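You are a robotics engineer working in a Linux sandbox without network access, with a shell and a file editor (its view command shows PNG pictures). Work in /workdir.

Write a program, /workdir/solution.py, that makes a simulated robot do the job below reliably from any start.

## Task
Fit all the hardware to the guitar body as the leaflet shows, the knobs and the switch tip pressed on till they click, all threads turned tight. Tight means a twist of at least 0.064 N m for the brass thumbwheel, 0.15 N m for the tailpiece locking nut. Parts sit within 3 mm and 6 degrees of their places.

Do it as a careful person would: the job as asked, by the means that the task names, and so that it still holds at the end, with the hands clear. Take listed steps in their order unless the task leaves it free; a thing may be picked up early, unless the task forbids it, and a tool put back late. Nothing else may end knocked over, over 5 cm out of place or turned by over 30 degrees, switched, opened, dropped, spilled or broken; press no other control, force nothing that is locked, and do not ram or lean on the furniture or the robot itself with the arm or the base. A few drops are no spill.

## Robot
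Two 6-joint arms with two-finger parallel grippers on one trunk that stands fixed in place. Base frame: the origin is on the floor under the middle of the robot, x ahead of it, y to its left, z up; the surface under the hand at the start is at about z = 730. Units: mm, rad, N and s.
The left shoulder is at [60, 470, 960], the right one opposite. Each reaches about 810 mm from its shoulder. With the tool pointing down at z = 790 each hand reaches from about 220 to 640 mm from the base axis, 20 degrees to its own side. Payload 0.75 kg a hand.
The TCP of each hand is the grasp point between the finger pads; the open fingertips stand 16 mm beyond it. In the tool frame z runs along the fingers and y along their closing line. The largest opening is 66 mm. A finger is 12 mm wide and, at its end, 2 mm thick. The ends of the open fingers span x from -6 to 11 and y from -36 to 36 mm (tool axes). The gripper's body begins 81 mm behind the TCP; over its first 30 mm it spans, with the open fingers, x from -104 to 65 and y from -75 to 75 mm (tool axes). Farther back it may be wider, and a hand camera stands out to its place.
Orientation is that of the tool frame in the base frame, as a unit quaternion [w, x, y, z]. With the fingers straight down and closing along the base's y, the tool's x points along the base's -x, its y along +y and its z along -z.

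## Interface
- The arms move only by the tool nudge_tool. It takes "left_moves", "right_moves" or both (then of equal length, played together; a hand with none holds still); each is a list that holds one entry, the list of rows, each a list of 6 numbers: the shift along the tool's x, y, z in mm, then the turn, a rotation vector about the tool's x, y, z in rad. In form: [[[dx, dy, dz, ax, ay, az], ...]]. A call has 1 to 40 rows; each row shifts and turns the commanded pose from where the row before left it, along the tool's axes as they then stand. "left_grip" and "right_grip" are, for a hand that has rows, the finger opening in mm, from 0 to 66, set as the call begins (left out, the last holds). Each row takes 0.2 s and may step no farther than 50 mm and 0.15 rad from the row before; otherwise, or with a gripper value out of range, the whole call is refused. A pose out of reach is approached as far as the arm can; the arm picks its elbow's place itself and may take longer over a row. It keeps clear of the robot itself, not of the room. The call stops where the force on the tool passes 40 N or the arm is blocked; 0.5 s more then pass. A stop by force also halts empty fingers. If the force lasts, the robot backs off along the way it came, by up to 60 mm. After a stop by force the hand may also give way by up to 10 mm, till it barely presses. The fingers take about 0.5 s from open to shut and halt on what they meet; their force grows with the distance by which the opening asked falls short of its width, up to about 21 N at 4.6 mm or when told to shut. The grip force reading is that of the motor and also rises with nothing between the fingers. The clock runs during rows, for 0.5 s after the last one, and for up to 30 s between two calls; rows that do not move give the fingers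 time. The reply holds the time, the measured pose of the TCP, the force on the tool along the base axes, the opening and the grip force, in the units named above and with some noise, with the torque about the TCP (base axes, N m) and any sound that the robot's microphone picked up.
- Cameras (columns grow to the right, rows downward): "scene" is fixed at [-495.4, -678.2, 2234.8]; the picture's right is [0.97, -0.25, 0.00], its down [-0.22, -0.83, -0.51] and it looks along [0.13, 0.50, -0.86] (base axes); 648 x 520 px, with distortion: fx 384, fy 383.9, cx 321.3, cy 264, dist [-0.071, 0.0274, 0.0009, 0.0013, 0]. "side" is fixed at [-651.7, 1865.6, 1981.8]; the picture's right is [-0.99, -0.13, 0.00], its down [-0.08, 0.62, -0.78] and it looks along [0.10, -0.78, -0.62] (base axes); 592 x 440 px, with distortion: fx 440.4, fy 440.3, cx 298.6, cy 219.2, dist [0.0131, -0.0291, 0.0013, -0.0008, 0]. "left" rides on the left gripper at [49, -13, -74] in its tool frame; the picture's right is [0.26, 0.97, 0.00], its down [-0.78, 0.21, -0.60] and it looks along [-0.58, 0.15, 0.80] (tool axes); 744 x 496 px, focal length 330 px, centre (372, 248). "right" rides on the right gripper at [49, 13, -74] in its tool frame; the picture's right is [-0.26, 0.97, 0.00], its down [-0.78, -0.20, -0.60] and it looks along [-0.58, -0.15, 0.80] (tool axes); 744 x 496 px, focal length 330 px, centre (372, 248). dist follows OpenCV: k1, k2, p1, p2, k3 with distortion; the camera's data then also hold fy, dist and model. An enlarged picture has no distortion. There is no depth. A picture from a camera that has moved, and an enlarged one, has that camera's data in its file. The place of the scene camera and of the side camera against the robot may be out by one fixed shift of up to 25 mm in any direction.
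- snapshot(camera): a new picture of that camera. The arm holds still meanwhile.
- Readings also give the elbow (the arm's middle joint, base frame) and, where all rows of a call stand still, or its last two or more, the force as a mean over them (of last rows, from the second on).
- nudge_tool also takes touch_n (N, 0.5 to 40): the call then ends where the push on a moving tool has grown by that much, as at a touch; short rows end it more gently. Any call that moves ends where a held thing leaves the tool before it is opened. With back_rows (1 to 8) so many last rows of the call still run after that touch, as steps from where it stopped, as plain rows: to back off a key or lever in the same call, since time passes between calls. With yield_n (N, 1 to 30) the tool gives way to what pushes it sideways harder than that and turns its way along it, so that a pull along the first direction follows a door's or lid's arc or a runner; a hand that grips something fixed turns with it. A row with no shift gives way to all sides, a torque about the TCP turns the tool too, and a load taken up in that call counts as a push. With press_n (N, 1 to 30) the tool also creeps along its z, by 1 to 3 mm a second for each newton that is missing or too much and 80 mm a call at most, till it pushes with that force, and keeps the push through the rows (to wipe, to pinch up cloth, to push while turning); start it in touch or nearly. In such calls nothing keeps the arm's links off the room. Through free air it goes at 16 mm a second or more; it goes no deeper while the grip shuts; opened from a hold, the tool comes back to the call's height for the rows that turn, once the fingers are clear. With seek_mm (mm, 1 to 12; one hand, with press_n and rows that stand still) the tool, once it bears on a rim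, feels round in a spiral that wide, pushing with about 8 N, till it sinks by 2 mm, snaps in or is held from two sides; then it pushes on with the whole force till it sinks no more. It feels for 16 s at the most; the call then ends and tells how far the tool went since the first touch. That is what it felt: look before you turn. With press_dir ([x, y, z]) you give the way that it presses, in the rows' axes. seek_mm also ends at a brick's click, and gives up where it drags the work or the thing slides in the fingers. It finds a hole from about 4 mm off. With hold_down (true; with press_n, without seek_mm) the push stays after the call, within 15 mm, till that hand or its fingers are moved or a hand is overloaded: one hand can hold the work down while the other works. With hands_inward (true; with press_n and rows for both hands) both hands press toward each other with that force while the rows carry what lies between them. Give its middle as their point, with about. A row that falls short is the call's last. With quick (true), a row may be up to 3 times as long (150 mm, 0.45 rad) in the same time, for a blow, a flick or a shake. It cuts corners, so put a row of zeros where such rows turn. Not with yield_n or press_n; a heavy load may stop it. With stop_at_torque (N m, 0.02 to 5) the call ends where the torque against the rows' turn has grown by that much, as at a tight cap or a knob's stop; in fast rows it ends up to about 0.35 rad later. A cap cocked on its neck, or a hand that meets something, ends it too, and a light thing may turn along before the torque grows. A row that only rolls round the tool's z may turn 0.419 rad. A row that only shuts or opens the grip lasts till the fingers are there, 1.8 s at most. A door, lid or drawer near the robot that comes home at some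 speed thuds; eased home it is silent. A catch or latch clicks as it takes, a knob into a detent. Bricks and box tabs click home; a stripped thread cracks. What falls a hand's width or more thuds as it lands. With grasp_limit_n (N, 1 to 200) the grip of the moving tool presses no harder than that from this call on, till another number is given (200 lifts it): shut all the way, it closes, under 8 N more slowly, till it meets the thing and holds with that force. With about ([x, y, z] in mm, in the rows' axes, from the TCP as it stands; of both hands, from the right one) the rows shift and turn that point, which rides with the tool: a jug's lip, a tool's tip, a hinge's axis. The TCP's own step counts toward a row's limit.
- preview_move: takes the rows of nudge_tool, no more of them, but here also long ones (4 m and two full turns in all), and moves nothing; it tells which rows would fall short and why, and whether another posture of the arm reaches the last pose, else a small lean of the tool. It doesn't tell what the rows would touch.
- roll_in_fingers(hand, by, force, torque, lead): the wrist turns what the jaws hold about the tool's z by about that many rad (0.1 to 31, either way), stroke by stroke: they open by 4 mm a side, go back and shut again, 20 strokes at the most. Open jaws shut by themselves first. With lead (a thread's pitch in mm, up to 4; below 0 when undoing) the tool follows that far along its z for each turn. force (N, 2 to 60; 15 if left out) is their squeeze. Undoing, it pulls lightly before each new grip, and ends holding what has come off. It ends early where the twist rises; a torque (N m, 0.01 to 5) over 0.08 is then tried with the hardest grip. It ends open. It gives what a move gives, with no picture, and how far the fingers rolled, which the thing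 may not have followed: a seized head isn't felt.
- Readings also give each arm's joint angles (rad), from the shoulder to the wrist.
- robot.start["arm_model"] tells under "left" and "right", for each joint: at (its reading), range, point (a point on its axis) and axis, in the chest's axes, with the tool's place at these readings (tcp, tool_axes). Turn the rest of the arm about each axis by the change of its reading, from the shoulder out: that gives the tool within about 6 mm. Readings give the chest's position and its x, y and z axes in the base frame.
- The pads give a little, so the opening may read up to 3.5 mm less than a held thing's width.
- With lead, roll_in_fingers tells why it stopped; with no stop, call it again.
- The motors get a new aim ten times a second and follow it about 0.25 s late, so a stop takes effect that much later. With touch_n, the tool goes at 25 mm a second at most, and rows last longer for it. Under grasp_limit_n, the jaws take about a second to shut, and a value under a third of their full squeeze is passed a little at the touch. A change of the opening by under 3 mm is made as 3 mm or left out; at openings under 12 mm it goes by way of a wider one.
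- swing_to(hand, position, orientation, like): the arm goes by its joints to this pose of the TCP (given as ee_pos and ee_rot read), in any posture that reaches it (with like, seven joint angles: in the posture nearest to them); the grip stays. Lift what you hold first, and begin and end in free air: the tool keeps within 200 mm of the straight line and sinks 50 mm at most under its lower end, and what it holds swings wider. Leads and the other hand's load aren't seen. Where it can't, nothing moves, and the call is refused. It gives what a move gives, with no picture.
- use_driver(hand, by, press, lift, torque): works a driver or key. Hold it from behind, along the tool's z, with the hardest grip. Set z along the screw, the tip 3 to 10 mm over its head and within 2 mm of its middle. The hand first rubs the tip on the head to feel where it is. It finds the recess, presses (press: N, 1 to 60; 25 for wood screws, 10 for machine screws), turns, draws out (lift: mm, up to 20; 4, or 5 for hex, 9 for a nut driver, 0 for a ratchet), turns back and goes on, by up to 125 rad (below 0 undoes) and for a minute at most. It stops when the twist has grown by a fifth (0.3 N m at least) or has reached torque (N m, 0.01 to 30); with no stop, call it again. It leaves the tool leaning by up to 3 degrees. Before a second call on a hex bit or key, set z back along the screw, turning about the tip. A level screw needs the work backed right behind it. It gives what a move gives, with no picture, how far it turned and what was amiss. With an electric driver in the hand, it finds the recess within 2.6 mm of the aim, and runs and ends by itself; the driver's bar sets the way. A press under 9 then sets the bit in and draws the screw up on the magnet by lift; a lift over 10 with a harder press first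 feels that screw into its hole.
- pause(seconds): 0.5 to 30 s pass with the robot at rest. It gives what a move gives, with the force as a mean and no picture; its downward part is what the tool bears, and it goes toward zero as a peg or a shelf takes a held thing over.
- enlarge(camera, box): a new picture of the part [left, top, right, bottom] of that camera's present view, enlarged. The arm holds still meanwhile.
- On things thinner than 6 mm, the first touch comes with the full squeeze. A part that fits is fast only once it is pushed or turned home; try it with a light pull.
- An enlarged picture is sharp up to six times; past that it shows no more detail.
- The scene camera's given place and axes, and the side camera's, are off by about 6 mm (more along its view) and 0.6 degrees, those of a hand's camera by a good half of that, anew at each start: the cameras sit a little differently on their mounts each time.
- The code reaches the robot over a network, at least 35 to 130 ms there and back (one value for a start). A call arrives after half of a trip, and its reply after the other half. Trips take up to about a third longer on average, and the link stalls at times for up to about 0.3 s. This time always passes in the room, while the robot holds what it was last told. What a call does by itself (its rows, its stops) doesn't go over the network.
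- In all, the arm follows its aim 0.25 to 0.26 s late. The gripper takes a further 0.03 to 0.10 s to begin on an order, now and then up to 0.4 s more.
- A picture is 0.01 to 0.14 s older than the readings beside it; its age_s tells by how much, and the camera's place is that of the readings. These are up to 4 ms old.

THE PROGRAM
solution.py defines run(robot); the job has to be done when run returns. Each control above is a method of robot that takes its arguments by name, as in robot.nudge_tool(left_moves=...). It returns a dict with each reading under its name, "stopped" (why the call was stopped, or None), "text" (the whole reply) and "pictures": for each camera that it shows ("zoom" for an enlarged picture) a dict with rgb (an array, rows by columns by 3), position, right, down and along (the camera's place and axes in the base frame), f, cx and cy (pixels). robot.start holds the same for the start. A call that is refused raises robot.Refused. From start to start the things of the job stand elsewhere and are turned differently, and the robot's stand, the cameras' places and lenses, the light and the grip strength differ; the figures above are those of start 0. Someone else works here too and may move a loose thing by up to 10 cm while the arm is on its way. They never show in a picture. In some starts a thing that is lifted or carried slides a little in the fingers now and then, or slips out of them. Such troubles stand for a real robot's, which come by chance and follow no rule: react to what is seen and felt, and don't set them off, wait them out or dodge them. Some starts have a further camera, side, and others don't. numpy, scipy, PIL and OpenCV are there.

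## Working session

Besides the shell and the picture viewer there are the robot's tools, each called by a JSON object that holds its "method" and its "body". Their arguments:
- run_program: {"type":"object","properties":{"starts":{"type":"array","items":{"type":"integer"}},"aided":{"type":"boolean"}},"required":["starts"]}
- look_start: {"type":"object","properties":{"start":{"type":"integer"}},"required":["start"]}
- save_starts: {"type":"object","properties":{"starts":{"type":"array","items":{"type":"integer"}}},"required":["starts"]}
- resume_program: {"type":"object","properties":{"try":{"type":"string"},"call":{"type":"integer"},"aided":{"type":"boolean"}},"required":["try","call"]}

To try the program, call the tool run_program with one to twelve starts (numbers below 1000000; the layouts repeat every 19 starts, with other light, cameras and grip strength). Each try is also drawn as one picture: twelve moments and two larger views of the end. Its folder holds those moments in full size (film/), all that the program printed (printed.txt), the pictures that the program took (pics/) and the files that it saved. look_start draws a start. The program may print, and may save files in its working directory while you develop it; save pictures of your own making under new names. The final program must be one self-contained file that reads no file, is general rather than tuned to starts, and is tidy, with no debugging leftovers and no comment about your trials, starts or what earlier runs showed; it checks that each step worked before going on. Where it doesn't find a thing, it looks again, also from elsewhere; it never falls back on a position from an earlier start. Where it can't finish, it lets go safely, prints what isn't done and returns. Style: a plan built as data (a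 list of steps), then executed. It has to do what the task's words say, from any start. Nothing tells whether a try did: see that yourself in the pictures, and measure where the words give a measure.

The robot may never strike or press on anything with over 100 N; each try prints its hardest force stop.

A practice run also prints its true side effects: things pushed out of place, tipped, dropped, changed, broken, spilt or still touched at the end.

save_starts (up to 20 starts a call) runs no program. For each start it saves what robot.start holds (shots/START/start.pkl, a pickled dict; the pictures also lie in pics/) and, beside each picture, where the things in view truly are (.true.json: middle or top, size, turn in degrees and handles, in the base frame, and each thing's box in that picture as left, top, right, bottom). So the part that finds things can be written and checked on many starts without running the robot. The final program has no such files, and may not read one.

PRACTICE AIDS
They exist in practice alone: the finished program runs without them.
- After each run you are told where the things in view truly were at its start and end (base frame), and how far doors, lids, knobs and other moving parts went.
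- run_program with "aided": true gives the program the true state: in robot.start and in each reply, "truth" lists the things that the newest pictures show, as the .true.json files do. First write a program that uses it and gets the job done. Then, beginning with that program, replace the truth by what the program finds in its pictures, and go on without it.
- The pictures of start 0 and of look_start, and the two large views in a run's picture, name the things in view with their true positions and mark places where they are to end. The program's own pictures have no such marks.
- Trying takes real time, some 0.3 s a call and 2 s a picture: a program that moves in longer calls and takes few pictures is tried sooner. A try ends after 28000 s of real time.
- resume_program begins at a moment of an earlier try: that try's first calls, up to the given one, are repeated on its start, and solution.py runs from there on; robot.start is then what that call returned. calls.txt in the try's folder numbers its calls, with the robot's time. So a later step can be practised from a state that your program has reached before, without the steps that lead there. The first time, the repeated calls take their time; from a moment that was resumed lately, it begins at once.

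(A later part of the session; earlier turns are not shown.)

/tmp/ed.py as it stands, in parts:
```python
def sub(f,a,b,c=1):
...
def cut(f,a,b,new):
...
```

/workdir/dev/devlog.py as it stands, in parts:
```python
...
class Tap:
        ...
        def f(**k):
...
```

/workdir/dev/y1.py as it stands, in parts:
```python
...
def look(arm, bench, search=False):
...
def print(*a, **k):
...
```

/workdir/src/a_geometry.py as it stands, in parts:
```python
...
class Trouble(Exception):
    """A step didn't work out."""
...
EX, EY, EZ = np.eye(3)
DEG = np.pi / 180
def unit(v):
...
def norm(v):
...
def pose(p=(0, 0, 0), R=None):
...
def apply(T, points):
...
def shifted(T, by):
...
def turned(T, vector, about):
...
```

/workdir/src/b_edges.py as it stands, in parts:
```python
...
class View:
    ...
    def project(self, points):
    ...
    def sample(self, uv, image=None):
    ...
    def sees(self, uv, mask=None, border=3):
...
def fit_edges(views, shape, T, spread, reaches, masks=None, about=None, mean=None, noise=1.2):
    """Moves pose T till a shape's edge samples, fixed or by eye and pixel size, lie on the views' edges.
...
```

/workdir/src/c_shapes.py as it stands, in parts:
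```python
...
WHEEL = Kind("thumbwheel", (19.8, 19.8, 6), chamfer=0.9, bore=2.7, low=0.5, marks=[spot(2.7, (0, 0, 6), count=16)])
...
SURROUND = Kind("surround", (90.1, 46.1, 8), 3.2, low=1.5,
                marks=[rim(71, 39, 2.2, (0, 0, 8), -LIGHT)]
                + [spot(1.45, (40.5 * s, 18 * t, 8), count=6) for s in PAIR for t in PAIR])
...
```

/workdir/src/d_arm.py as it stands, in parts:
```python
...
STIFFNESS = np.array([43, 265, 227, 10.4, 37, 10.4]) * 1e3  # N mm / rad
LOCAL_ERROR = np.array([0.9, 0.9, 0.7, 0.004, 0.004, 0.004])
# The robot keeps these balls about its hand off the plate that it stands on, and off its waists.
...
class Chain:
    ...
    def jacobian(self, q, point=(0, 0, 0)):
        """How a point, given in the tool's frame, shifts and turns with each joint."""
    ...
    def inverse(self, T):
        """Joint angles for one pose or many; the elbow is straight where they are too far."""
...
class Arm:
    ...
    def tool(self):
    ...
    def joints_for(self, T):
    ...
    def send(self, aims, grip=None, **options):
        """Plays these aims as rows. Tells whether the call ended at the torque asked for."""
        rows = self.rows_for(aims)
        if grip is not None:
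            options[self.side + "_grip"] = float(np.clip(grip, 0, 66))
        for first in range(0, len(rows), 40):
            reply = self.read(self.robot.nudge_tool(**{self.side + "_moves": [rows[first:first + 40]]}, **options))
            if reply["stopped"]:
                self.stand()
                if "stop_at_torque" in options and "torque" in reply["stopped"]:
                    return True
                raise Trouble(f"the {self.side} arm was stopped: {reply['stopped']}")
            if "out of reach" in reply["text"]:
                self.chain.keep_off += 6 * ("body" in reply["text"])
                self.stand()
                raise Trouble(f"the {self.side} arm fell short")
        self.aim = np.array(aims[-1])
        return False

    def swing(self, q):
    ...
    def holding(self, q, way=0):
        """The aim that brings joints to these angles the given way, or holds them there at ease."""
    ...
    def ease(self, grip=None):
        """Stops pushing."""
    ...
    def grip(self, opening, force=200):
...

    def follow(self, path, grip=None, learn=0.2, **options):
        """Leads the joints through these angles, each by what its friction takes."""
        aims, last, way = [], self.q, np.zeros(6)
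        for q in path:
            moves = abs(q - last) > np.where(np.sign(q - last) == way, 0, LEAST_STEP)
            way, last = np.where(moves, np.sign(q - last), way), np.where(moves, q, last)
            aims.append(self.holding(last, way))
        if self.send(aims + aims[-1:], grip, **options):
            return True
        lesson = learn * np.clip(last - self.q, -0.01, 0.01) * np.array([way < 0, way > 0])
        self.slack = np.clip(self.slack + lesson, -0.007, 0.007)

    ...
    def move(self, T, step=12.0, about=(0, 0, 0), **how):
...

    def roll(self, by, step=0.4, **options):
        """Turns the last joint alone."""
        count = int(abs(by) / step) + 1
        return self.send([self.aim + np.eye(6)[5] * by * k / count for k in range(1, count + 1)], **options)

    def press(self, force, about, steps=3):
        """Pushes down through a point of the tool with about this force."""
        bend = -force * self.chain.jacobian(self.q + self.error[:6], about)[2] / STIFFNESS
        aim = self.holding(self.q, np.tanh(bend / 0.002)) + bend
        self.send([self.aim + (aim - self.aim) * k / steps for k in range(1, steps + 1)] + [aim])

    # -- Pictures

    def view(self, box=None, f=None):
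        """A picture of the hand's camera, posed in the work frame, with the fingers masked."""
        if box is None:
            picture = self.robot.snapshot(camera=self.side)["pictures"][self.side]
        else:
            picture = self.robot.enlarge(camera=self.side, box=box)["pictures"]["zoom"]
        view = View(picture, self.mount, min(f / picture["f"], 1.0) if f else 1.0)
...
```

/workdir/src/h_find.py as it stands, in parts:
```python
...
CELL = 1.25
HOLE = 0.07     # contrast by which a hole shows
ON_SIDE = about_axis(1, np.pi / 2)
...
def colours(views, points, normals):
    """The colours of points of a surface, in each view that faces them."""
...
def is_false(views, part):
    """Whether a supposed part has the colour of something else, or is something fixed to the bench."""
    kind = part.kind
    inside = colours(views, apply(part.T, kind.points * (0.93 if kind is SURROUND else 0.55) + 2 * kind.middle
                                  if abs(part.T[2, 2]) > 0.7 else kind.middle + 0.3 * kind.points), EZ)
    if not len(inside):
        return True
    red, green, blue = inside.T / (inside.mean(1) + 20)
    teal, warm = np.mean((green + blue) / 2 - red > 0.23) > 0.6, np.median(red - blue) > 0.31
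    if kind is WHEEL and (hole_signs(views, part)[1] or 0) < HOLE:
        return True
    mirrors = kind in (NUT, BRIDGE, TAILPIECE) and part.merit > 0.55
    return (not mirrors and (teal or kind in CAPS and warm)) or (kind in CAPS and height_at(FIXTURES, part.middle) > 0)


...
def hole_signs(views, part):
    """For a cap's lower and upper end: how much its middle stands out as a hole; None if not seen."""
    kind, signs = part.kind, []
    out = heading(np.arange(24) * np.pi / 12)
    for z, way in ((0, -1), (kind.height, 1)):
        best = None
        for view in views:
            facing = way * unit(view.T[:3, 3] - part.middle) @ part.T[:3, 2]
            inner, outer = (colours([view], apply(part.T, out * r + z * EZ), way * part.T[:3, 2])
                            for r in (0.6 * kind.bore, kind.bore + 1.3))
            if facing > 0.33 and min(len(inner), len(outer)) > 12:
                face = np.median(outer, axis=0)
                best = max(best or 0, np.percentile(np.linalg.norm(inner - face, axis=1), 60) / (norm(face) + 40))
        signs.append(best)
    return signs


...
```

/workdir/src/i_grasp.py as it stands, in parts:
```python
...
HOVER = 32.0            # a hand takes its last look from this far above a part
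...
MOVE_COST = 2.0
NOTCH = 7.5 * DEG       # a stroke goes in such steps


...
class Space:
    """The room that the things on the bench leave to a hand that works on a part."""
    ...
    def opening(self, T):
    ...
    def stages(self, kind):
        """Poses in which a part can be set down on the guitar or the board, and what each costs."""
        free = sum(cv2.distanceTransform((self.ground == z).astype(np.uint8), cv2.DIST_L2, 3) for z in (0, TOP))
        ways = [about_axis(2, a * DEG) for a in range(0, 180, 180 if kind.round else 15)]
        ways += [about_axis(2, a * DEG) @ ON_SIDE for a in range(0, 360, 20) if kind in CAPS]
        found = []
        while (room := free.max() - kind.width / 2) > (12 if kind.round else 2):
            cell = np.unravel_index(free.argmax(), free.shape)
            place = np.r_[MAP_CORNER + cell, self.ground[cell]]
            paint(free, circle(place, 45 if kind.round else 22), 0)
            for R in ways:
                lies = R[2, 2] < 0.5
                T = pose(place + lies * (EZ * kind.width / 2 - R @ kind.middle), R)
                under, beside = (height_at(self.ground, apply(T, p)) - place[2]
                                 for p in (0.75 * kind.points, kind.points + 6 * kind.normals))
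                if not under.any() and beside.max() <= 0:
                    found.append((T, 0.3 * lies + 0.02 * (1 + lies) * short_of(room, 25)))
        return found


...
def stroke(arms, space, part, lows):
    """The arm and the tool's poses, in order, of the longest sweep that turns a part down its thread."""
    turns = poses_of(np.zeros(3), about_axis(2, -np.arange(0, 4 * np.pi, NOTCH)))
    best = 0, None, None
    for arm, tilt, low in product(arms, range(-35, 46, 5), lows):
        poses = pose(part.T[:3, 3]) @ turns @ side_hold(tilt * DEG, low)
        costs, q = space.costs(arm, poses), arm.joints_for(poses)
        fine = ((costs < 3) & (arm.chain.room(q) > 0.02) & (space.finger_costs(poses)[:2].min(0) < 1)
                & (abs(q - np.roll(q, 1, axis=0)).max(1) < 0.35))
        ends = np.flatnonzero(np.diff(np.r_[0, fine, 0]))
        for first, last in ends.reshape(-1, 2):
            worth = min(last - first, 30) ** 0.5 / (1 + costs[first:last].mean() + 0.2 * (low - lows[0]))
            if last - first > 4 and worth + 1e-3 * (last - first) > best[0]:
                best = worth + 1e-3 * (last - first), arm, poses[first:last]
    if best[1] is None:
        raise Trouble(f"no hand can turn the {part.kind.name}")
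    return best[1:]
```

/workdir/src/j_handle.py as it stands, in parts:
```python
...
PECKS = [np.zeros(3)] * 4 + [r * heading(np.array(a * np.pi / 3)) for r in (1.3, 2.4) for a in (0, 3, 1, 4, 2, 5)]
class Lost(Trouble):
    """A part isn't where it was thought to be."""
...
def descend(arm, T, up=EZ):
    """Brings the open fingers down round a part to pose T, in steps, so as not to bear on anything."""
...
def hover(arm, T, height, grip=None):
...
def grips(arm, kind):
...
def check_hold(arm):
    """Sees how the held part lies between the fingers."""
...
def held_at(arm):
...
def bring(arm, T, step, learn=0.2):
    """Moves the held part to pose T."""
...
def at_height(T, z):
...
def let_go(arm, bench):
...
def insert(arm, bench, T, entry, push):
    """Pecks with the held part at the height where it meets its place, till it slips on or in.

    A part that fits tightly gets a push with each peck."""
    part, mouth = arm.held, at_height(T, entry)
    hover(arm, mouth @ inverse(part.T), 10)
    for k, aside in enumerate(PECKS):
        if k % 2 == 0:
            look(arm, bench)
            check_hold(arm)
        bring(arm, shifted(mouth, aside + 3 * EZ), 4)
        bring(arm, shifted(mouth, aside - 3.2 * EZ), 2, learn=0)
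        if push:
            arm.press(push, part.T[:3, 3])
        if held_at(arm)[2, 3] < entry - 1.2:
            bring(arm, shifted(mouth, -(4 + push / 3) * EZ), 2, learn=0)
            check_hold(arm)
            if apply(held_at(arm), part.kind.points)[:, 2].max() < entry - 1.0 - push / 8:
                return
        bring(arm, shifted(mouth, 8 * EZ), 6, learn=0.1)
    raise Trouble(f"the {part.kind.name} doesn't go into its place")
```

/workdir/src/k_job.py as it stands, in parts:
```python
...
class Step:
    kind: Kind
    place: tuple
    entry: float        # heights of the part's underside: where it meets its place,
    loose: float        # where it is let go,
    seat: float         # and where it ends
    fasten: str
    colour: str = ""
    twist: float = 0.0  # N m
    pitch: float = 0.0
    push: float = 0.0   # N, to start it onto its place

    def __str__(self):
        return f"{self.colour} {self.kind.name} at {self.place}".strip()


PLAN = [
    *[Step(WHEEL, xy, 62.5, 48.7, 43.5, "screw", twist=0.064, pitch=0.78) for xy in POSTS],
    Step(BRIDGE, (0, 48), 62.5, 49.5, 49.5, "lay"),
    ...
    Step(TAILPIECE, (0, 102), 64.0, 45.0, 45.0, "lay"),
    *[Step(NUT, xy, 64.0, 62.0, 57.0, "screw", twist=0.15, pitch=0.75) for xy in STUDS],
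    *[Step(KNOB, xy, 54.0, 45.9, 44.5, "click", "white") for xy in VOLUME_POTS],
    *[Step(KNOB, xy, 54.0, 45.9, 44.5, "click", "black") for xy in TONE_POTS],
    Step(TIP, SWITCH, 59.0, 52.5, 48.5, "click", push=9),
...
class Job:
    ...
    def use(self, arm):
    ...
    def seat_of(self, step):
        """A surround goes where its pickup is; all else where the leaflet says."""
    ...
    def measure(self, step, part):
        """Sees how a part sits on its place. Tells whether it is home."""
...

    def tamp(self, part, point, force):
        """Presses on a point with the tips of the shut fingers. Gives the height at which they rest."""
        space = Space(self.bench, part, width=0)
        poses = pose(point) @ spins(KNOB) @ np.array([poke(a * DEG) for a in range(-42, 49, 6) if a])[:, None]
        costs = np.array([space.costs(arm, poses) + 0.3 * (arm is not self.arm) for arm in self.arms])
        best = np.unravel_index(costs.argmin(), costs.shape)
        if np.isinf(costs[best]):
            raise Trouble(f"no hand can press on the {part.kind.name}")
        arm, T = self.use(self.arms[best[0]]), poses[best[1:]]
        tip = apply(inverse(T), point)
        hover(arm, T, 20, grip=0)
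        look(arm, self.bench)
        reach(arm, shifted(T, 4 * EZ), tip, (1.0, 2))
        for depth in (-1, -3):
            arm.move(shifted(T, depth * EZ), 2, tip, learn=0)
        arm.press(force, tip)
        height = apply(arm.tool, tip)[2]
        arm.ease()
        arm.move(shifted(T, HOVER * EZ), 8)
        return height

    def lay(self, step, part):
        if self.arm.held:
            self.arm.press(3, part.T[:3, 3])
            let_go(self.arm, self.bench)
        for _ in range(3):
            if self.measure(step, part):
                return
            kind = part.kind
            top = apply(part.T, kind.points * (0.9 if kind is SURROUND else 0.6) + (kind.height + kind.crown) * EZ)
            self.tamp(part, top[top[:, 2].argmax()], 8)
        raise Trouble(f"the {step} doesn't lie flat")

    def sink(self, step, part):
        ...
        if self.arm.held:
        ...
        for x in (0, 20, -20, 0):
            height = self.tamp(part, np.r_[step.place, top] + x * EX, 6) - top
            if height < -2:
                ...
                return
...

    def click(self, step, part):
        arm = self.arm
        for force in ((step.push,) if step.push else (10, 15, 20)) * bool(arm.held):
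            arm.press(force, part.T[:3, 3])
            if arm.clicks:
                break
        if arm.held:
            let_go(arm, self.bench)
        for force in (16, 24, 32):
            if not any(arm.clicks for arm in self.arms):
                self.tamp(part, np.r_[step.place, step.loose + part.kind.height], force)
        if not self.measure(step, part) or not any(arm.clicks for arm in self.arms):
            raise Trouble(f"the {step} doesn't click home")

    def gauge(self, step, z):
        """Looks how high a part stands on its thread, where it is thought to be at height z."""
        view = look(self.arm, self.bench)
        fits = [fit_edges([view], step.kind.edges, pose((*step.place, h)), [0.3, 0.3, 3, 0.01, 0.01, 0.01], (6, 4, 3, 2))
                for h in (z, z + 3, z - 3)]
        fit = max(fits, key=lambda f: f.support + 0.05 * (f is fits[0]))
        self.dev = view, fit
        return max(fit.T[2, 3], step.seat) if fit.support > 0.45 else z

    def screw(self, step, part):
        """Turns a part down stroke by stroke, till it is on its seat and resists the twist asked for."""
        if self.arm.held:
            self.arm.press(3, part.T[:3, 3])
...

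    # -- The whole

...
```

```bash
cd /workdir; sed -n 64,83p runs/028_start143/detail.txt | cut -c1-150; echo; awk '/STEP locking/{f=1} f&&/INSERT/{g=1} /STROKE/{g=0} g' runs/028_start140/detail.txt | cut -c1-150 | head -70
```

```text
[114 242s]   look l p 48 sup 0.95 n 330 [0.3, 0.3, -0.2] sd [0.29, 0.13, 0.1] 
[116 245s]   look l p 49 sup 0.97 n 358 [0.3, 0.1, 0.4] sd [0.27, 0.15, 0.15] 
[116 245s]  SEARCH [('g nut', [1.0, 218.0, 6.0], 0.64)] missing []
[116 245s]  PICK locking nut [0.8, 218.3, 6.0] left tilt -5 cost 2.1
[119 258s]   look l p 50 sup 0.97 n 137 [0.0, -0.3, -0.2] sd [0.49, 0.08, 0.33] 
[120 258s]   seen locking nut [1.1, 218.2, 6.2] [0.0, -0.0, 1.0] merit 0.83 p 51
[121 259s]   reach [-0.3, -0.4, -0.0] n 1
[124 263s]   reach [0.3, -0.0, 0.3] n 1
[127 266s]   hold [-0.0, 0.1, -0.2] [-0.0, 0.0, -0.0] sup 0.80 w 16.8 p 52 [1.6, 218.4, 21.3] T[1.0, 218.0, 21.0] t0
[127 266s]  INSERT tilt -5
[131 274s]   look l p 53 sup 0.99 n 191 [-0.2, -0.2, 0.4] sd [0.11, 0.1, 0.06] 
[132 274s]   hold [-0.2, -0.0, 0.6] [0.1, 0.1, 0.0] sup 0.82 w 16.8 p 54 [-40.7, 101.2, 73.5] T[-41.0, 101.0, 74.0] t0
[133 276s]    bring [-41.0, 102.0, 67.0] miss [0.7, -0.4, 0.6] z 67.6 Fz 3  T[-41.0, 102.0, 68.0] t0
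[134 278s]    bring [-41.0, 102.0, 60.8] miss [0.7, -0.1, 1.4] z 62.2 Fz 8  T[-41.0, 102.0, 63.0] t0
[135 279s]    bring [-41.0, 102.0, 60.0] miss [0.6, -0.0, 2.3] z 62.3 Fz 4  T[-41.0, 102.0, 63.0] t0
[136 279s]   hold [0.1, 0.0, -0.0] [-0.1, 0.1, -0.0] sup 0.82 w 16.8 p 55 [-40.5, 102.0, 62.4] T[-41.0, 102.0, 63.0] t0
[137 280s]    bring [-41.0, 102.0, 59.5] miss [0.6, -0.1, 2.9] z 62.4 Fz 7  T[-41.0, 102.0, 63.0] t0
[138 281s]    press 3 [-40.3, 102.0, 62.4] F [2.0, -0.0, 8.0]  T[-41.0, 102.0, 63.0] t0
[141 286s]  STROKE left tilt -5 deg 330.0
[144 293s]   look l p 56 sup 0.93 n 208 [-0.1, 0.1, -0.3] sd [0.15, 0.15, 0.1] 

[99 216s]  INSERT tilt -4
[103 226s]   look l p 36 sup 0.99 n 185 [0.0, -0.4, -0.1] sd [0.11, 0.11, 0.07] 
[104 226s]   hold [-0.4, 0.2, 0.7] [-0.3, -0.4, -0.0] sup 0.83 w 16.8 p 37 [-41.3, 102.6, 73.9] T[-42.0, 102.0, 75.0] t1
[105 228s]    bring [-41.0, 102.0, 67.0] miss [-1.0, 0.7, -0.8] z 66.2 Fz 1  T[-42.0, 103.0, 67.0] t0
[106 230s]    bring [-41.0, 102.0, 60.8] miss [0.2, 0.1, 1.1] z 61.9 Fz 9  T[-41.0, 102.0, 63.0] t0
[107 231s]    bring [-41.0, 102.0, 60.0] miss [0.4, 0.2, 2.0] z 62.0 Fz 3  T[-41.0, 102.0, 63.0] t0
[108 231s]   hold [-0.4, -0.0, 0.3] [-0.0, 0.0, -0.0] sup 0.81 w 16.8 p 38 [-40.2, 102.2, 61.6] T[-41.0, 102.0, 63.0] t0
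[109 233s]    bring [-41.0, 102.0, 59.5] miss [0.7, 0.1, 2.1] z 61.6 Fz 3  T[-41.0, 102.0, 63.0] t0
[110 234s]    press 3 [-40.5, 102.1, 61.8] F [-4.0, 3.0, 8.0]  T[-41.0, 102.0, 63.0] t0
```

```bash
cd /workdir; grep -n "STEP\|INSERT\|RECOVER" runs/028_start140/detail.txt | cut -c1-150; grep -n "INSERT" -A28 runs/028_start143/detail.txt | tail -32 | cut -c1-140; grep -n "INSERT" -A40 runs/026_start14[03]/detail.txt | grep "hold\|bring \[.*6[01]\.[08]\]" | cut -c28-190 | tail -40
```

```text
1:[2 4s] STEP tailpiece at (0, 102)
33:[63 168s]  INSERT tilt -5
48:[84 194s] STEP locking nut at (-41, 102)
55:[99 216s]  INSERT tilt -4
176:[375 769s] RECOVER the left arm was stopped: stopped in row 17 (left hand): the held thing left the tool; the commanded pose is now the measured o
177:[377 771s] STEP locking nut at (-41, 102)
391:[854 1547s] RECOVER the locking nut at (-41, 102) doesn't screw down
392:[856 1549s] STEP locking nut at (-41, 102)
233-[462 830s]    bring [41.6, 103.1, 67.0] miss [-1.0, 0.5, -0.1] z 66.9 Fz -3  T[40.0, 104.0, 67.0] t0
234-[463 832s]    bring [41.6, 103.1, 60.8] miss [-0.9, -0.2, 2.9] z 63.7 Fz 5  T[40.0, 103.0, 63.0] t0
--
285:[525 904s]  INSERT tilt -5
286-[529 911s]   look l p 102 sup 0.99 n 140 [2.6, -2.0, -0.4] sd [0.25, 0.17, 0.12] 
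287-[530 911s]   hold [-0.1, 0.1, 0.2] [-0.1, -0.0, -0.0] sup 0.74 w 16.8 p 103 [44.3, 99.8, 73.5] T[41.0, 102.0, 74.0] t0
288-[531 912s]    bring [41.0, 102.0, 67.0] miss [-0.4, -0.7, 0.3] z 67.3 Fz -2  T[37.0, 104.0, 68.0] t0
289-[532 914s]    bring [41.0, 102.0, 60.8] miss [0.1, -0.1, 1.9] z 62.7 Fz 8  T[37.0, 104.0, 63.0] t0
290-[533 915s]    bring [41.0, 102.0, 60.0] miss [-0.3, -0.4, 2.9] z 62.9 Fz 3  T[37.0, 104.0, 63.0] t0
291-[534 915s]   hold [0.5, 0.1, 0.2] [-0.1, -0.2, -0.0] sup 0.75 w 16.8 p 104 [40.2, 101.7, 62.7] T[37.0, 104.0, 63.0] t0
292-[535 917s]    bring [41.0, 102.0, 59.5] miss [-0.7, -0.2, 3.3] z 62.8 Fz 6  T[37.0, 104.0, 63.0] t0
293-[536 918s]    press 3 [40.3, 101.9, 62.8] F [-7.0, 4.0, 6.0]  T[37.0, 104.0, 63.0] t0
294-[539 922s]  STROKE left tilt -5 deg 337.5
295-[542 930s]   look l p 105 sup 0.85 n 253 [1.3, -0.2, 0.1] sd [0.16, 0.11, 0.06] 
296-[542 930s]    gauge 62.0 -> 62.9 [-0.1, 0.0, 62.9] sup 0.90 p 105 T[37.0, 104.0, 63.0] t0
297-[545 933s]   reach [1.1, -0.7, 0.2] n 2
298-[548 952s]    stroke  k 45 turns 0.99 z 62.2 pad [1.3, -0.4, 66.8] M [-0.05, 0.01, 0.07] F [10.0, -9.0, -6.0] w 17.0 []
299-[552 965s]   reach [-0.9, 0.3, -0.5] n 1
300-[555 984s]    stroke  k 45 turns 1.97 z 61.5 pad [0.1, 0.1, 65.4] M [0.18, 0.06, 0.1] F [10.0, -8.0, -2.0] w 16.8 []
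301-[559 995s]   look l p 106 sup 0.83 n 209 [-0.1, 0.1, 0.3] sd [0.14, 0.09, 0.06] 
302-[559 995s]    gauge 61.5 -> 61.1 [-0.1, -0.0, 61.1] sup 0.88 p 106 T[37.0, 104.0, 61.0] t0
303-[561 997s]   reach [-0.5, -0.2, 0.5] n 2
304-[564 1017s]    stroke  k 45 turns 2.96 z 60.4 pad [0.3, -0.1, 65.1] M [0.07, 0.21, 0.12] F [8.0, -9.0, -4.0] w 16.8 []
305-[568 1029s]   reach [-0.5, 0.1, -0.2] n 1
306-[571 1046s]    stroke  k 45 turns 3.95 z 59.7 pad [0.2, -0.4, 63.8] M [0.03, -0.09, 0.08] F [7.0, -6.0, -5.0] w 16.8 []
307-[575 1057s]   look l p 107 sup 0.82 n 206 [0.1, 0.2, -0.3] sd [0.12, 0.08, 0.06] 
308-[575 1057s]    gauge 59.7 -> 59.3 [-0.1, 0.0, 59.3] sup 0.81 p 107 T[37.0, 104.0, 59.0] t0
309-[578 1061s]   reach [0.3, -0.2, 0.0] n 3
310-[581 1080s]    stroke  k 45 turns 4.94 z 58.6 pad [-0.3, 0.4, 63.3] M [-0.08, 0.08, 0.18] F [8.0, -8.0, -1.0] w 16.8 []
311-[585 1093s]   reach [-1.3, -0.0, -0.4] n 1
312-[588 1109s]    stroke  k 45 turns 5.92 z 57.9 pad [-0.3, 0.3, 62.4] M [0.16, 0.13, 0.14] F [10.0, -10.0, -4.0] w 16.8 []
313-[592 1121s]   look l p 108 sup 0.84 n 207 [-0.0, -0.2, 0.0] sd [0.12, 0.08, 0.06] 
t-35-[67 166s]   hold [-0.1, 0.1, 0.1] [-0.2, -0.1, 0.0] sup 0.98 w 18.3 p 29
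t-37-[69 169s]    bring [0.0, 102.0, 60.8] miss [-0.5, 0.2, -0.3] z 60.5 F [-3.0, 2.0, 2.0] 
t-38-[70 170s]    bring [0.0, 102.0, 60.0] miss [-0.0, -0.3, 0.3] z 60.3 F [2.0, -1.0, -1.0] 
t-39-[71 170s]   hold [0.0, 0.0, -0.0] [-0.0, 0.0, -0.0] sup 0.97 w 18.3 p 30
t-54-[94 199s]   hold [0.3, 0.0, -0.1] [-0.1, 0.0, -0.0] sup 0.69 w 16.8 p 35
t-57-[99 207s]   hold [-0.4, 0.2, 1.2] [-0.4, 0.4, -0.0] sup 0.78 w 16.8 p 37
t-59-[101 211s]    bring [-41.0, 102.0, 60.8] miss [0.2, 0.1, 1.6] z 62.4 F [1.0, -1.0, 6.0] 
t-60-[102 212s]    bring [-41.0, 102.0, 60.0] miss [0.2, -0.1, 2.2] z 62.2 F [5.0, -4.0, 4.0] 
t-61-[103 212s]   hold [-0.1, -0.0, 0.3] [0.1, -0.2, 0.0] sup 0.79 w 16.8 p 38
t-39-[77 183s]   hold [-0.1, 0.0, 0.0] [-0.1, 0.1, -0.0] sup 0.95 w 18.2 p 34
t-41-[79 186s]    bring [0.0, 102.0, 60.8] miss [0.2, 0.0, 0.0] z 60.8 F [2.0, -2.0, 2.0] 
t-42-[80 187s]    bring [0.0, 102.0, 60.0] miss [0.6, -0.3, -0.2] z 59.8 F [-4.0, 3.0, 2.0] 
t-43-[81 187s]   hold [-0.0, 0.0, 0.0] [-0.1, -0.0, -0.0] sup 0.94 w 18.2 p 35
t-58-[105 217s]   hold [0.1, 0.0, 0.1] [0.1, 0.8, 0.0] sup 0.69 w 17.0 p 40
t-61-[110 225s]   hold [-0.3, 0.1, 0.3] [-0.2, -0.4, -0.0] sup 0.75 w 17.0 p 42
t-63-[112 229s]    bring [-41.0, 102.0, 60.8] miss [0.6, 0.2, 1.4] z 62.2 F [-3.0, 3.0, 4.0] 
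t-64-[113 230s]    bring [-41.0, 102.0, 60.0] miss [0.7, 0.2, 2.2] z 62.2 F [-7.0, 6.0, 4.0] 
t-65-[114 230s]   hold [-0.1, 0.0, 0.2] [-0.0, 0.3, -0.0] sup 0.79 w 17.0 p 43
```

```bash
cd /workdir; sed -n 206,236p runs/028_start143/detail.txt | cut -c1-140; grep -n "INSERT" -A30 runs/028_start158/detail.txt | sed -n 1,52p | cut -c1-140
```

```text
[432 791s]  INSERT tilt -21
[436 802s]   look l p 81 sup 1.00 n 136 [0.6, 1.4, 0.1] sd [0.15, 0.15, 0.1] 
[437 802s]   hold [0.9, -0.1, -0.2] [0.1, 3.2, 0.0] sup 0.92 w 16.8 p 82 [39.6, 102.4, 74.2] T[39.0, 103.0, 74.0] t4
[438 804s]    bring [41.0, 102.0, 67.0] miss [-1.4, 0.4, -1.0] z 66.0 Fz 0  T[39.0, 103.0, 66.0] t1
[439 805s]    bring [41.0, 102.0, 60.8] miss [-0.6, 0.0, 2.1] z 62.9 Fz 5  T[40.0, 102.0, 63.0] t0
[440 807s]    bring [41.0, 102.0, 72.0] miss [-0.1, -0.4, -0.4] z 71.6 Fz -4  T[41.0, 102.0, 72.0] t0
[441 808s]    bring [41.0, 102.0, 67.0] miss [-0.4, 0.8, -0.7] z 66.3 Fz 2  T[40.0, 103.0, 66.0] t0
[442 810s]    bring [41.0, 102.0, 60.8] miss [-0.8, 0.2, 2.3] z 63.1 Fz 8  T[40.0, 103.0, 63.0] t0
[443 811s]    bring [41.0, 102.0, 72.0] miss [-0.4, -0.3, -1.5] z 70.5 Fz -5  T[40.0, 102.0, 71.0] t0
[444 811s]   look l p 83 sup 1.00 n 123 [0.2, -0.1, 0.2] sd [0.14, 0.15, 0.11] 
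[445 811s]   hold [-0.4, -0.0, -0.2] [0.1, -0.0, 0.0] sup 0.88 w 16.8 p 84 [41.1, 101.9, 70.8] T[40.0, 102.0, 71.0] t0
[446 812s]    bring [41.0, 102.0, 67.0] miss [-1.1, 0.7, -1.4] z 65.6 Fz 2  T[39.0, 103.0, 65.0] t0
[447 814s]    bring [41.0, 102.0, 60.8] miss [-0.1, 0.3, 2.6] z 63.4 Fz 6  T[40.0, 103.0, 63.0] t0
[448 815s]    bring [41.0, 102.0, 72.0] miss [-0.3, 0.3, -1.1] z 70.9 Fz -5  T[40.0, 103.0, 71.0] t0
[449 816s]    bring [41.0, 102.0, 67.0] miss [0.8, -0.4, 0.7] z 67.7 Fz 3  T[41.0, 102.0, 67.0] t0
[450 818s]    bring [41.0, 102.0, 60.8] miss [-0.2, 0.5, 2.6] z 63.4 Fz 7  T[40.0, 103.0, 63.0] t0
[451 820s]    bring [41.0, 102.0, 72.0] miss [-0.3, -0.3, -0.2] z 71.8 Fz -5  T[40.0, 102.0, 71.0] t0
[452 820s]   look l p 85 sup 1.00 n 124 [-0.1, 0.0, -0.0] sd [0.13, 0.14, 0.1] 
[453 820s]   hold [-0.1, -0.0, 0.2] [0.2, -0.2, 0.1] sup 0.86 w 16.8 p 86 [40.6, 101.7, 71.6] T[40.0, 102.0, 71.0] t0
[454 821s]    bring [42.3, 102.0, 67.0] miss [-0.0, -0.1, -0.7] z 66.3 Fz 2  T[42.0, 102.0, 66.0] t0
[455 823s]    bring [42.3, 102.0, 60.8] miss [-0.7, 0.8, 2.4] z 63.2 Fz 8  T[40.0, 102.0, 63.0] t0
[456 824s]    bring [41.0, 102.0, 72.0] miss [-1.4, 1.0, -2.2] z 69.8 Fz -4  T[39.0, 103.0, 70.0] t0
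[457 825s]    bring [39.7, 102.0, 67.0] miss [-0.7, 0.7, -0.4] z 66.6 Fz -3  T[38.0, 103.0, 67.0] t0
[458 827s]    bring [39.7, 102.0, 60.8] miss [0.7, 0.7, 2.6] z 63.4 Fz 4  T[40.0, 103.0, 63.0] t0
[459 828s]    bring [41.0, 102.0, 72.0] miss [0.3, -1.3, -0.0] z 72.0 Fz -6  T[41.0, 101.0, 72.0] t0
[460 828s]   look l p 87 sup 0.95 n 121 [0.4, -0.1, 0.2] sd [0.14, 0.15, 0.1] 
[461 828s]   hold [-0.0, 0.0, 0.0] [-0.1, -0.2, -0.0] sup 0.86 w 17.0 p 88 [41.7, 100.7, 72.1] T[41.0, 101.0, 72.0] t0
[462 830s]    bring [41.6, 103.1, 67.0] miss [-1.0, 0.5, -0.1] z 66.9 Fz -3  T[40.0, 104.0, 67.0] t0
[463 832s]    bring [41.6, 103.1, 60.8] miss [-0.9, -0.2, 2.9] z 63.7 Fz 5  T[40.0, 103.0, 63.0] t0
[464 833s]    bring [41.0, 102.0, 72.0] miss [-0.1, -0.7, -1.3] z 70.7 Fz -6  T[40.0, 102.0, 70.0] t0
[465 834s]    bring [40.4, 100.9, 67.0] miss [-0.8, 0.1, -1.6] z 65.4 Fz 3  T[38.0, 101.0, 65.0] t1
77:[142 388s]  INSERT tilt -50
78-[147 403s]   look r p 56 sup 0.93 n 292 [-0.5, 0.2, -0.5] sd [0.09, 0.13, 0.16] 
79-[148 403s]   hold [0.1, 0.1, -0.1] [-0.1, 0.3, -0.1] sup 0.92 w 9.8 p 57 [86.1, -134.3, 66.4] T[86.0, -134.0, 65.5] t1
80-[149 404s]    bring [88.0, -134.0, 62.0] miss [-1.0, -0.2, -0.7] z 61.3 Fz 4  T[87.0, -134.0, 60.5] t1
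81-[150 406s]    bring [88.0, -134.0, 55.8] miss [0.3, -0.1, 2.6] z 58.4 Fz 6  T[88.0, -134.0, 57.5] t1
82-[151 408s]    press 9 [88.1, -135.4, 53.9] F [4.0, 7.0, 12.0]  T[88.0, -134.0, 53.5] t3
83-[152 409s]    bring [88.0, -134.0, 52.0] miss [0.1, -1.0, 2.0] z 54.0 Fz 4  T[88.0, -134.0, 53.5] t4
84-[153 409s]   hold [0.6, 0.0, 0.9] [-0.2, 4.6, -0.3] sup 0.83 w 9.8 p 58 [88.1, -133.9, 53.8] T[88.0, -134.0, 53.5] t4
85-[154 411s]    bring [88.0, -134.0, 50.0] miss [0.2, -0.0, 3.6] z 53.6 Fz -1  T[88.0, -134.0, 53.5] t0
86-[155 412s]    HEARD : snap
87-[155 412s]    press 9 [88.4, -134.7, 49.1] F [12.0, 8.0, 10.0] CLICK T[88.0, -134.0, 48.5] t4
88-[160 418s]   look r p 59 sup 0.95 n 434 [-0.2, 0.4, -0.3] sd [0.07, 0.09, 0.11] 
89-[161 418s]   measure [0.0, -0.5, 1.2] [-2.3, -0.9, -0.0] sup 0.90 True p 60 T[88.0, -134.0, 48.5] t2
90-[161 418s] STEP white knob at (-92, 32)
91-[162 423s]  PICK knob [-180.0, 215.1, 3.0] left tilt -1 cost 2.3
92-[165 428s]   look l p 61 sup 0.97 n 179 [0.8, -0.4, -0.5] sd [0.14, 0.23, 0.22] 
93-[166 428s]   seen knob [-179.6, 214.7, 2.7] [-0.43, 0.01, 0.9] merit 0.74 p 62
94-[168 431s]   reach [0.3, -0.5, -1.0] n 2
95-[171 435s]   reach [-0.2, 0.6, -0.1] n 1
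96-[174 438s]   hold [-0.4, 0.0, 0.1] [-0.0, -1.3, -0.0] sup 0.91 w 22.8 p 63 [-176.8, 214.8, 17.5] T[-181.0, 215.0, 17.0] t27
97:[174 438s]  INSERT tilt -27
98-[178 445s]   look l p 64 sup 0.93 n 188 [-0.5, 0.5, 0.2] sd [0.11, 0.15, 0.11] 
99-[179 445s]   hold [-0.0, -0.0, -0.0] [-0.0, -0.1, -0.0] sup 0.91 w 22.8 p 65 [-92.3, 31.9, 62.3] T[-92.0, 32.0, 62.0] t1
100-[180 447s]    bring [-92.0, 32.0, 57.0] miss [0.7, 0.8, -1.0] z 56.0 Fz 2  T[-91.0, 33.0, 56.0] t1
101-[181 449s]    bring [-92.0, 32.0, 50.8] miss [0.1, -0.1, 0.3] z 51.1 Fz 3  T[-92.0, 32.0, 51.0] t1
102-[182 450s]    bring [-92.0, 32.0, 50.0] miss [0.1, -0.3, -0.2] z 49.8 Fz 3  T[-92.0, 32.0, 50.0] t1
103-[183 450s]   hold [-0.0, 0.0, -0.0] [-0.0, -0.2, -0.0] sup 0.94 w 22.8 p 66 [-91.9, 31.8, 49.8] T[-92.0, 32.0, 50.0] t1
104-[184 452s]    bring [-92.0, 32.0, 45.8] miss [0.3, -0.3, 0.6] z 46.4 Fz 4  T[-92.0, 32.0, 46.0] t1
105-[185 453s]    bring [-92.0, 32.0, 43.4] miss [0.2, -0.4, 2.3] z 45.7 Fz 5  T[-92.0, 32.0, 46.0] t1
106-[186 455s]    HEARD : snap
107-[186 455s]    press 10 [-91.3, 32.3, 44.2] F [4.0, -8.0, 15.0] CLICK T[-92.0, 32.0, 45.0] t0
108-[191 460s]   look l p 67 sup 0.96 n 303 [0.2, -0.2, -0.0] sd [0.09, 0.1, 0.09] 
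109-[192 460s]   measure [-0.1, 0.0, 0.2] [-0.1, -0.1, -0.0] sup 0.87 True p 68 T[-92.0, 32.0, 45.0] t0
110-[192 460s] STEP black knob at (-88, 96)
111-[192 460s]  PICK knob [-76.1, 388.3, -1.3] left tilt -5 cost 2.1
112-[196 470s]   look l p 69 sup 0.98 n 38 [-0.6, -0.4, -0.0] sd [0.5, 0.24, 0.55] 
113-[197 470s]   seen knob [-75.9, 387.9, -1.3] [-0.0, 0.0, 1.0] merit 0.74 p 70
114-[197 470s]  PICK knob [-75.9, 387.9, -1.3] left tilt 45 cost 7.6
115-[201 485s]   look l p 71 sup 0.88 n 91 [0.5, -1.4, 0.3] sd [0.8, 0.58, 0.35] 
116-[202 485s]   seen knob [-75.4, 386.8, -1.5] [-0.0, -0.01, -1.0] merit 0.74 p 72
117-[202 485s] RECOVER the knob isn't at [-76. 388.  -1.]
118-[204 488s] STEP black knob at (-88, 96)
119-[206 495s]   look l p 73 sup 1.00 n 138 [0.0, 1.6, -0.3] sd [0.43, 0.37, 0.18] 
120-[208 497s]   look l p 74 sup 1.00 n 21 [-0.1, -0.1, 0.1] sd [0.82, 0.48, 0.56] NOT LOCATED
121-[208 497s]  SEARCH [('knob', [-76.0, 387.0, -2.0], 0.91)] missing []
122-[208 497s]  PICK knob [-75.8, 387.4, -2.0] left tilt -5 cost 2.1
123-[211 507s]   look l p 75 sup 0.98 n 58 [-0.5, -0.3, 0.2] sd [0.43, 0.13, 0.52] 
124-[212 507s]   seen knob [-75.6, 387.9, -2.0] [-0.0, -0.0, 1.0] merit 0.65 p 76
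125-[213 510s]   reach [-0.5, 1.1, -0.0] n 1
126-[216 514s]   reach [-1.2, -0.8, 0.2] n 1
127-[219 517s]   hold [0.8, 0.2, -0.4] [-0.3, -0.1, -0.0] sup 0.93 w 22.6 p 77 [-76.2, 389.4, 13.0] T[-76.0, 390.0, 13.0] t1
128:[219 517s]  INSERT tilt -5
```

```bash
cd /workdir; cat > /tmp/e1.py <<'EOF'
import sys; sys.path.insert(0,'/tmp')
from ed import *
# ---- arm
sub('src/d_arm.py','''        """Plays these aims as rows. Tells whether the call ended at the torque asked for."""''','''        """Plays these aims as rows."""''')
sub('src/d_arm.py','''                if "stop_at_torque" in options and "torque" in reply["stopped"]:
                    return True
''','')
sub('src/d_arm.py','''        self.aim = np.array(aims[-1])
        return False
''','''        self.aim = np.array(aims[-1])
''')
sub('src/d_arm.py','''    def follow(self, path, grip=None, learn=0.2, **options):''','''    def follow(self, path, grip=None, learn=0.2):''')
sub('src/d_arm.py','''        if self.send(aims + aims[-1:], grip, **options):
            return True
''','''        self.send(aims + aims[-1:], grip)
''')
cut('src/d_arm.py','    def roll(self, by','    # -- Pictures','''    def press(self, forces, about, over=None):
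        """Pushes down through a point of the tool with these forces in turn, till something clicks.

        The point is drawn over a given place, so that the push stays straight."""
        for force in forces:
            J = self.chain.jacobian(self.q + self.error[:6], about)[:3]
            give = J.T / STIFFNESS[:, None]
            bend = -force * give[:, 2]
            if over is not None:
                miss = np.clip(over - apply(self.tool, about)[:2], -3, 3)
                bend += give @ np.linalg.solve(J @ give, np.r_[miss, 0])
            aim = self.holding(self.q, np.tanh(bend / 0.002)) + bend
            self.send([self.aim + (aim - self.aim) * k / 3 for k in (1, 2, 3, 3)])
            if self.clicks:
                return

    @property
    def twist(self):
        """The torque about the upright with which a thing in the fingers resists being screwed down."""
        axis = self.tool[:3, 2]
        return (self.torque @ axis + WRIST_FRICTION) / axis[2]

''')
sub('src/d_arm.py','''LOCAL_ERROR =''','''WRIST_FRICTION = 0.085                                      # N m
LOCAL_ERROR =''')
# ---- find
sub('src/h_find.py','HOLE = 0.07 ','HOLE = 0.05 ')
sub('src/h_find.py','''    inside = colours(views, apply(part.T, kind.points * (0.93 if kind is SURROUND else 0.55) + 2 * kind.middle
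                                  if abs(part.T[2, 2]) > 0.7 else kind.middle + 0.3 * kind.points), EZ)
''','''    face = kind.points * (0.93 if kind is SURROUND else 0.55) + (1 + np.sign(part.T[2, 2])) * kind.middle
    inside = colours(views, apply(part.T, face if abs(part.T[2, 2]) > 0.7 else kind.middle + 0.3 * kind.points), EZ)
''')
cut('src/h_find.py','        best = None\n        for view in views:\n            facing','    return signs','''        found = []
        for view in views:
            uv = np.array([view.project(apply(part.T, out * r + z * EZ)) for r in (0.6 * kind.bore, kind.bore + 1.3)])
            seen = view.sees(uv[0]) & view.sees(uv[1])
            if way * unit(view.T[:3, 3] - part.middle) @ part.T[:3, 2] > 0.33 and seen.sum() > 12:
                inner, outer = view.sample(uv)[:, seen]
                contrast = (inner - outer) @ unit(np.median(inner - outer, axis=0))
                found.append(np.percentile(contrast, 40) / (norm(np.median(outer, axis=0)) + 40))
        signs.append(max(found, default=None))
''')
# ---- handle
cut('src/j_handle.py','    part, mouth = arm.held, at_height(T, entry)','    raise Trouble(f"the {part.kind.name} doesn\'t go into','''    part, mouth, drop = arm.held, at_height(T, entry), entry - T[2, 3]
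    sunk = entry - min(1.2, drop - 1.3)
    hover(arm, mouth @ inverse(part.T), 10)
    for k, aside in enumerate(PECKS):
        if k % 2 == 0:
            look(arm, bench)
            check_hold(arm)
        bring(arm, shifted(mouth, aside + 3 * EZ), 4)
        bring(arm, shifted(mouth, aside - 3.2 * EZ), 2, learn=0)
        if push:
            arm.press((0.7 * push, push), apply(part.T, part.kind.middle), (T[:3, 3] + aside)[:2])
        if held_at(arm)[2, 3] < sunk:
            bring(arm, shifted(mouth, -(4 + push / 3) * EZ), 2, learn=0)
            check_hold(arm)
            underside = apply(held_at(arm), part.kind.points)
            if underside[:, 2].max() < sunk + 0.2 - push / 8 and norm((underside.mean(0) - T[:3, 3])[:2]) < drop:
                return
        bring(arm, shifted(mouth, 8 * EZ), 6, learn=0.1)
''')
open('/workdir/src/j_handle.py','a').write('''class Screwing:
    """One hand's strokes that turn a part down its thread till it is tight."""
    RESISTS = 0.095     # N m; a twist that stands out from the reading's noise

    def __init__(self, arms, bench, step, part):
        space = Space(bench, part)
        self.arm, self.poses = stroke(arms, space, part, (0,) if part.kind is WHEEL else (2, 4.8))
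        self.wide = min(space.opening(T) for T in self.poses)
        self.bench, self.step, self.z, self.notch = bench, step, step.loose, 0

    def at(self, notch, above=-0.5):
        return shifted(self.poses[notch], max(self.z + above - self.step.seat, 0) * EZ)

    def gauge(self):
        """Looks how high the part stands. Gives the notches by which it can still be turned."""
        step, view = self.step, look(self.arm, self.bench)
        fits = [fit_edges([view], step.kind.edges, pose((*step.place, self.z + more)),
                          [0.3, 0.3, 3, 0.01, 0.01, 0.01], (6, 4, 3, 2)) for more in (0, 3, -3)]
        fit = max(fits, key=lambda f: f.support + 0.05 * (f is fits[0]))
        self.dev = view, fit
        if view.located and fit.support < 0.25:
            raise Lost(f"the {step} isn't to be seen there")
        if view.located and fit.support > 0.45:
            self.z = max(fit.T[2, 3], step.seat)
        return (self.z - step.seat) / step.pitch * FULL_TURN

    def take_hold(self):
        descend(self.arm, self.at(0))
        self.arm.grip(0, self.step.squeeze)
        if not grips(self.arm, self.step.kind):
            raise Trouble(f"the fingers shut on {self.arm.opening} mm, not on the {self.step}")

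    def turn(self, notches):
        path = []
        while len(path) < notches and self.notch < len(self.poses) - 1:
            self.notch += 1
            self.z = max(self.z - self.step.pitch / FULL_TURN, self.step.seat)
            path.append(self.at(self.notch))
        self.arm.follow(self.arm.joints_for(path), learn=0)

    def turn_back(self, lift):
        """Opens, and goes back to the stroke's beginning at this height above it. Gives the stroke's length."""
        notches, self.notch = self.notch, 0
        self.arm.ease(grip=self.wide)
        path = [self.at(notches, above) for above in np.linspace(1, lift, int(lift / 4) + 2)]
        self.arm.follow(self.arm.joints_for(path + [self.at(k, lift) for k in range(notches)[::-1]]), learn=0)
        return notches

    def run_down(self):
        """Long strokes, up to most of a turn from the seat. Gives the notches that are left."""
        for _ in range(9):
            left = self.gauge()
            notches = int(min(left - 0.7 * FULL_TURN, 2 * FULL_TURN))
            if notches < 0.4 * FULL_TURN:
                return left
            while notches > 3:
                self.take_hold()
                self.turn(notches)
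                notches -= self.turn_back(1.5)
        raise Trouble(f"the {self.step} doesn't screw down")

    def wring(self):
        """One short stroke, which ends soon after the part resists. Gives the highest twist."""
        self.take_hold()
        twists = [0.0, 0.0]
        while self.notch < min(12, len(self.poses) - 1) and twists[-2] < self.RESISTS:
            self.turn(2)
            twists.append(self.arm.twist)
        self.devtwists = twists
        return max(twists)

    def work(self):
        """Tells whether the part has resisted the twist asked for, again and again."""
        hover(self.arm, self.at(0), 14, grip=self.wide)
        left, proof = self.run_down() + 0.25 * FULL_TURN, 0.0
        while True:
            twist = self.wring()
            proof = proof + min(twist / self.step.twist, 1) ** 2 if twist > self.RESISTS else proof / 2
            left -= self.notch
            if left < (0 if proof >= 3 else -1.3 * FULL_TURN):
                break
            self.turn_back(self.step.kind.height + 2)
        self.arm.ease(grip=self.wide)
        self.arm.move(self.at(self.notch, HOVER), 6)
        return proof >= 3


''')
sub('src/i_grasp.py','''NOTCH = 7.5 * DEG       # a stroke goes in such steps
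''','''FULL_TURN = 48          # a stroke goes by notches, so many to a turn
''')
sub('src/i_grasp.py','-np.arange(0, 4 * np.pi, NOTCH)','-2 * np.pi * np.arange(2 * FULL_TURN) / FULL_TURN')
# ---- job
cut('src/k_job.py','    twist: float = 0.0  # N m','    def __str__','''    twist: float = 0.0      # N m, to make it tight
    pitch: float = 0.0
    squeeze: float = 200.0  # N, the most that the fingers press while they turn it
    push: float = 0.0       # N, to start it onto its place
    snap: float = 0.0       # N, to make it click

''')
sub('src/k_job.py','''48.7, 43.5, "screw", twist=0.064, pitch=0.78)''','''48.7, 43.7, "screw", twist=0.064, pitch=0.78, squeeze=16)''')
sub('src/k_job.py','''62.0, 57.0, "screw", twist=0.15, pitch=0.75)''','''62.6, 56.9, "screw", twist=0.15, pitch=0.9)''')
sub('src/k_job.py','"click", "white")','"click", "white", snap=14)')
sub('src/k_job.py','"click", "black")','"click", "black", snap=14)')
sub('src/k_job.py','push=9)','push=9, snap=10)')
sub('src/k_job.py','def tamp(self, part, point, force):','def tamp(self, part, point, forces):')
sub('src/k_job.py','arm.press(force, tip)','arm.press(forces, tip, point[:2])')
sub('src/k_job.py','''    def lay(self, step, part):
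        if self.arm.held:
            self.arm.press(3, part.T[:3, 3])''','''    def lay(self, step, part):
        if self.arm.held:
            self.arm.press([3], part.T[:3, 3])''')
sub('src/k_job.py','top[top[:, 2].argmax()], 8)','top[top[:, 2].argmax()], [8])')
sub('src/k_job.py','x * EX, 6) - top','x * EX, [6]) - top')
cut('src/k_job.py','    def click(self, step, part):','    # -- The whole','''    def click(self, step, part):
        """Presses a part on, first while it is held and then, if it hasn't clicked, with the fingertips."""
        arm, forces = self.arm, step.snap * np.array([0.6, 0.85, 1, 1.1, 1.2, 1.3])
        if arm.held:
            with suppress(Trouble):
                arm.press(forces * (not arm.clicks), apply(part.T, 1.5 * part.kind.middle), step.place)
            let_go(arm, self.bench)
        for harder in (1.1, 1.4, 1.9):
            if not any(arm.clicks for arm in self.arms):
                self.tamp(part, np.r_[step.place, step.loose + part.kind.height], harder * forces)
        if not self.measure(step, part) or not any(arm.clicks for arm in self.arms):
            raise Trouble(f"the {step} doesn't click home")

    def screw(self, step, part):
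        if self.arm.held:
            self.arm.press([3], part.T[:3, 3])
            let_go(self.arm, self.bench)
        part.T = self.seat_of(step)
        screwing = Screwing(self.arms, self.bench, step, part)
        self.use(screwing.arm)
        if not screwing.work():
            print(f"{step}: it turns no farther, but the twist could not be felt")
        if not self.measure(step, part):
            raise Trouble(f"the {step} doesn't screw down")

''')
EOF
python3 /tmp/e1.py; cat /tmp/ed.py; grep -n "NOTCH" src/*.py; tail -c 300 src/j_handle.py | cat -A | tail -5; grep -n "class Screwing" -B4 src/j_handle.py
```

```text
def sub(f,a,b,c=1):
    f='/workdir/'+f; s=open(f).read(); assert a in s,(f,a[:60]); open(f,'w').write(s.replace(a,b,c))
def cut(f,a,b,new):
    f='/workdir/'+f; s=open(f).read(); i=s.index(a); j=s.index(b,i); open(f,'w').write(s[:i]+new+s[j:])
        self.arm.ease(grip=self.wide)$
        self.arm.move(self.at(self.notch, HOVER), 6)$
        return proof >= 3$
$
$
162-        bring(arm, shifted(mouth, 8 * EZ), 6, learn=0.1)
163-    raise Trouble(f"the {part.kind.name} doesn't go into its place")
164-
165-
166:class Screwing:
```

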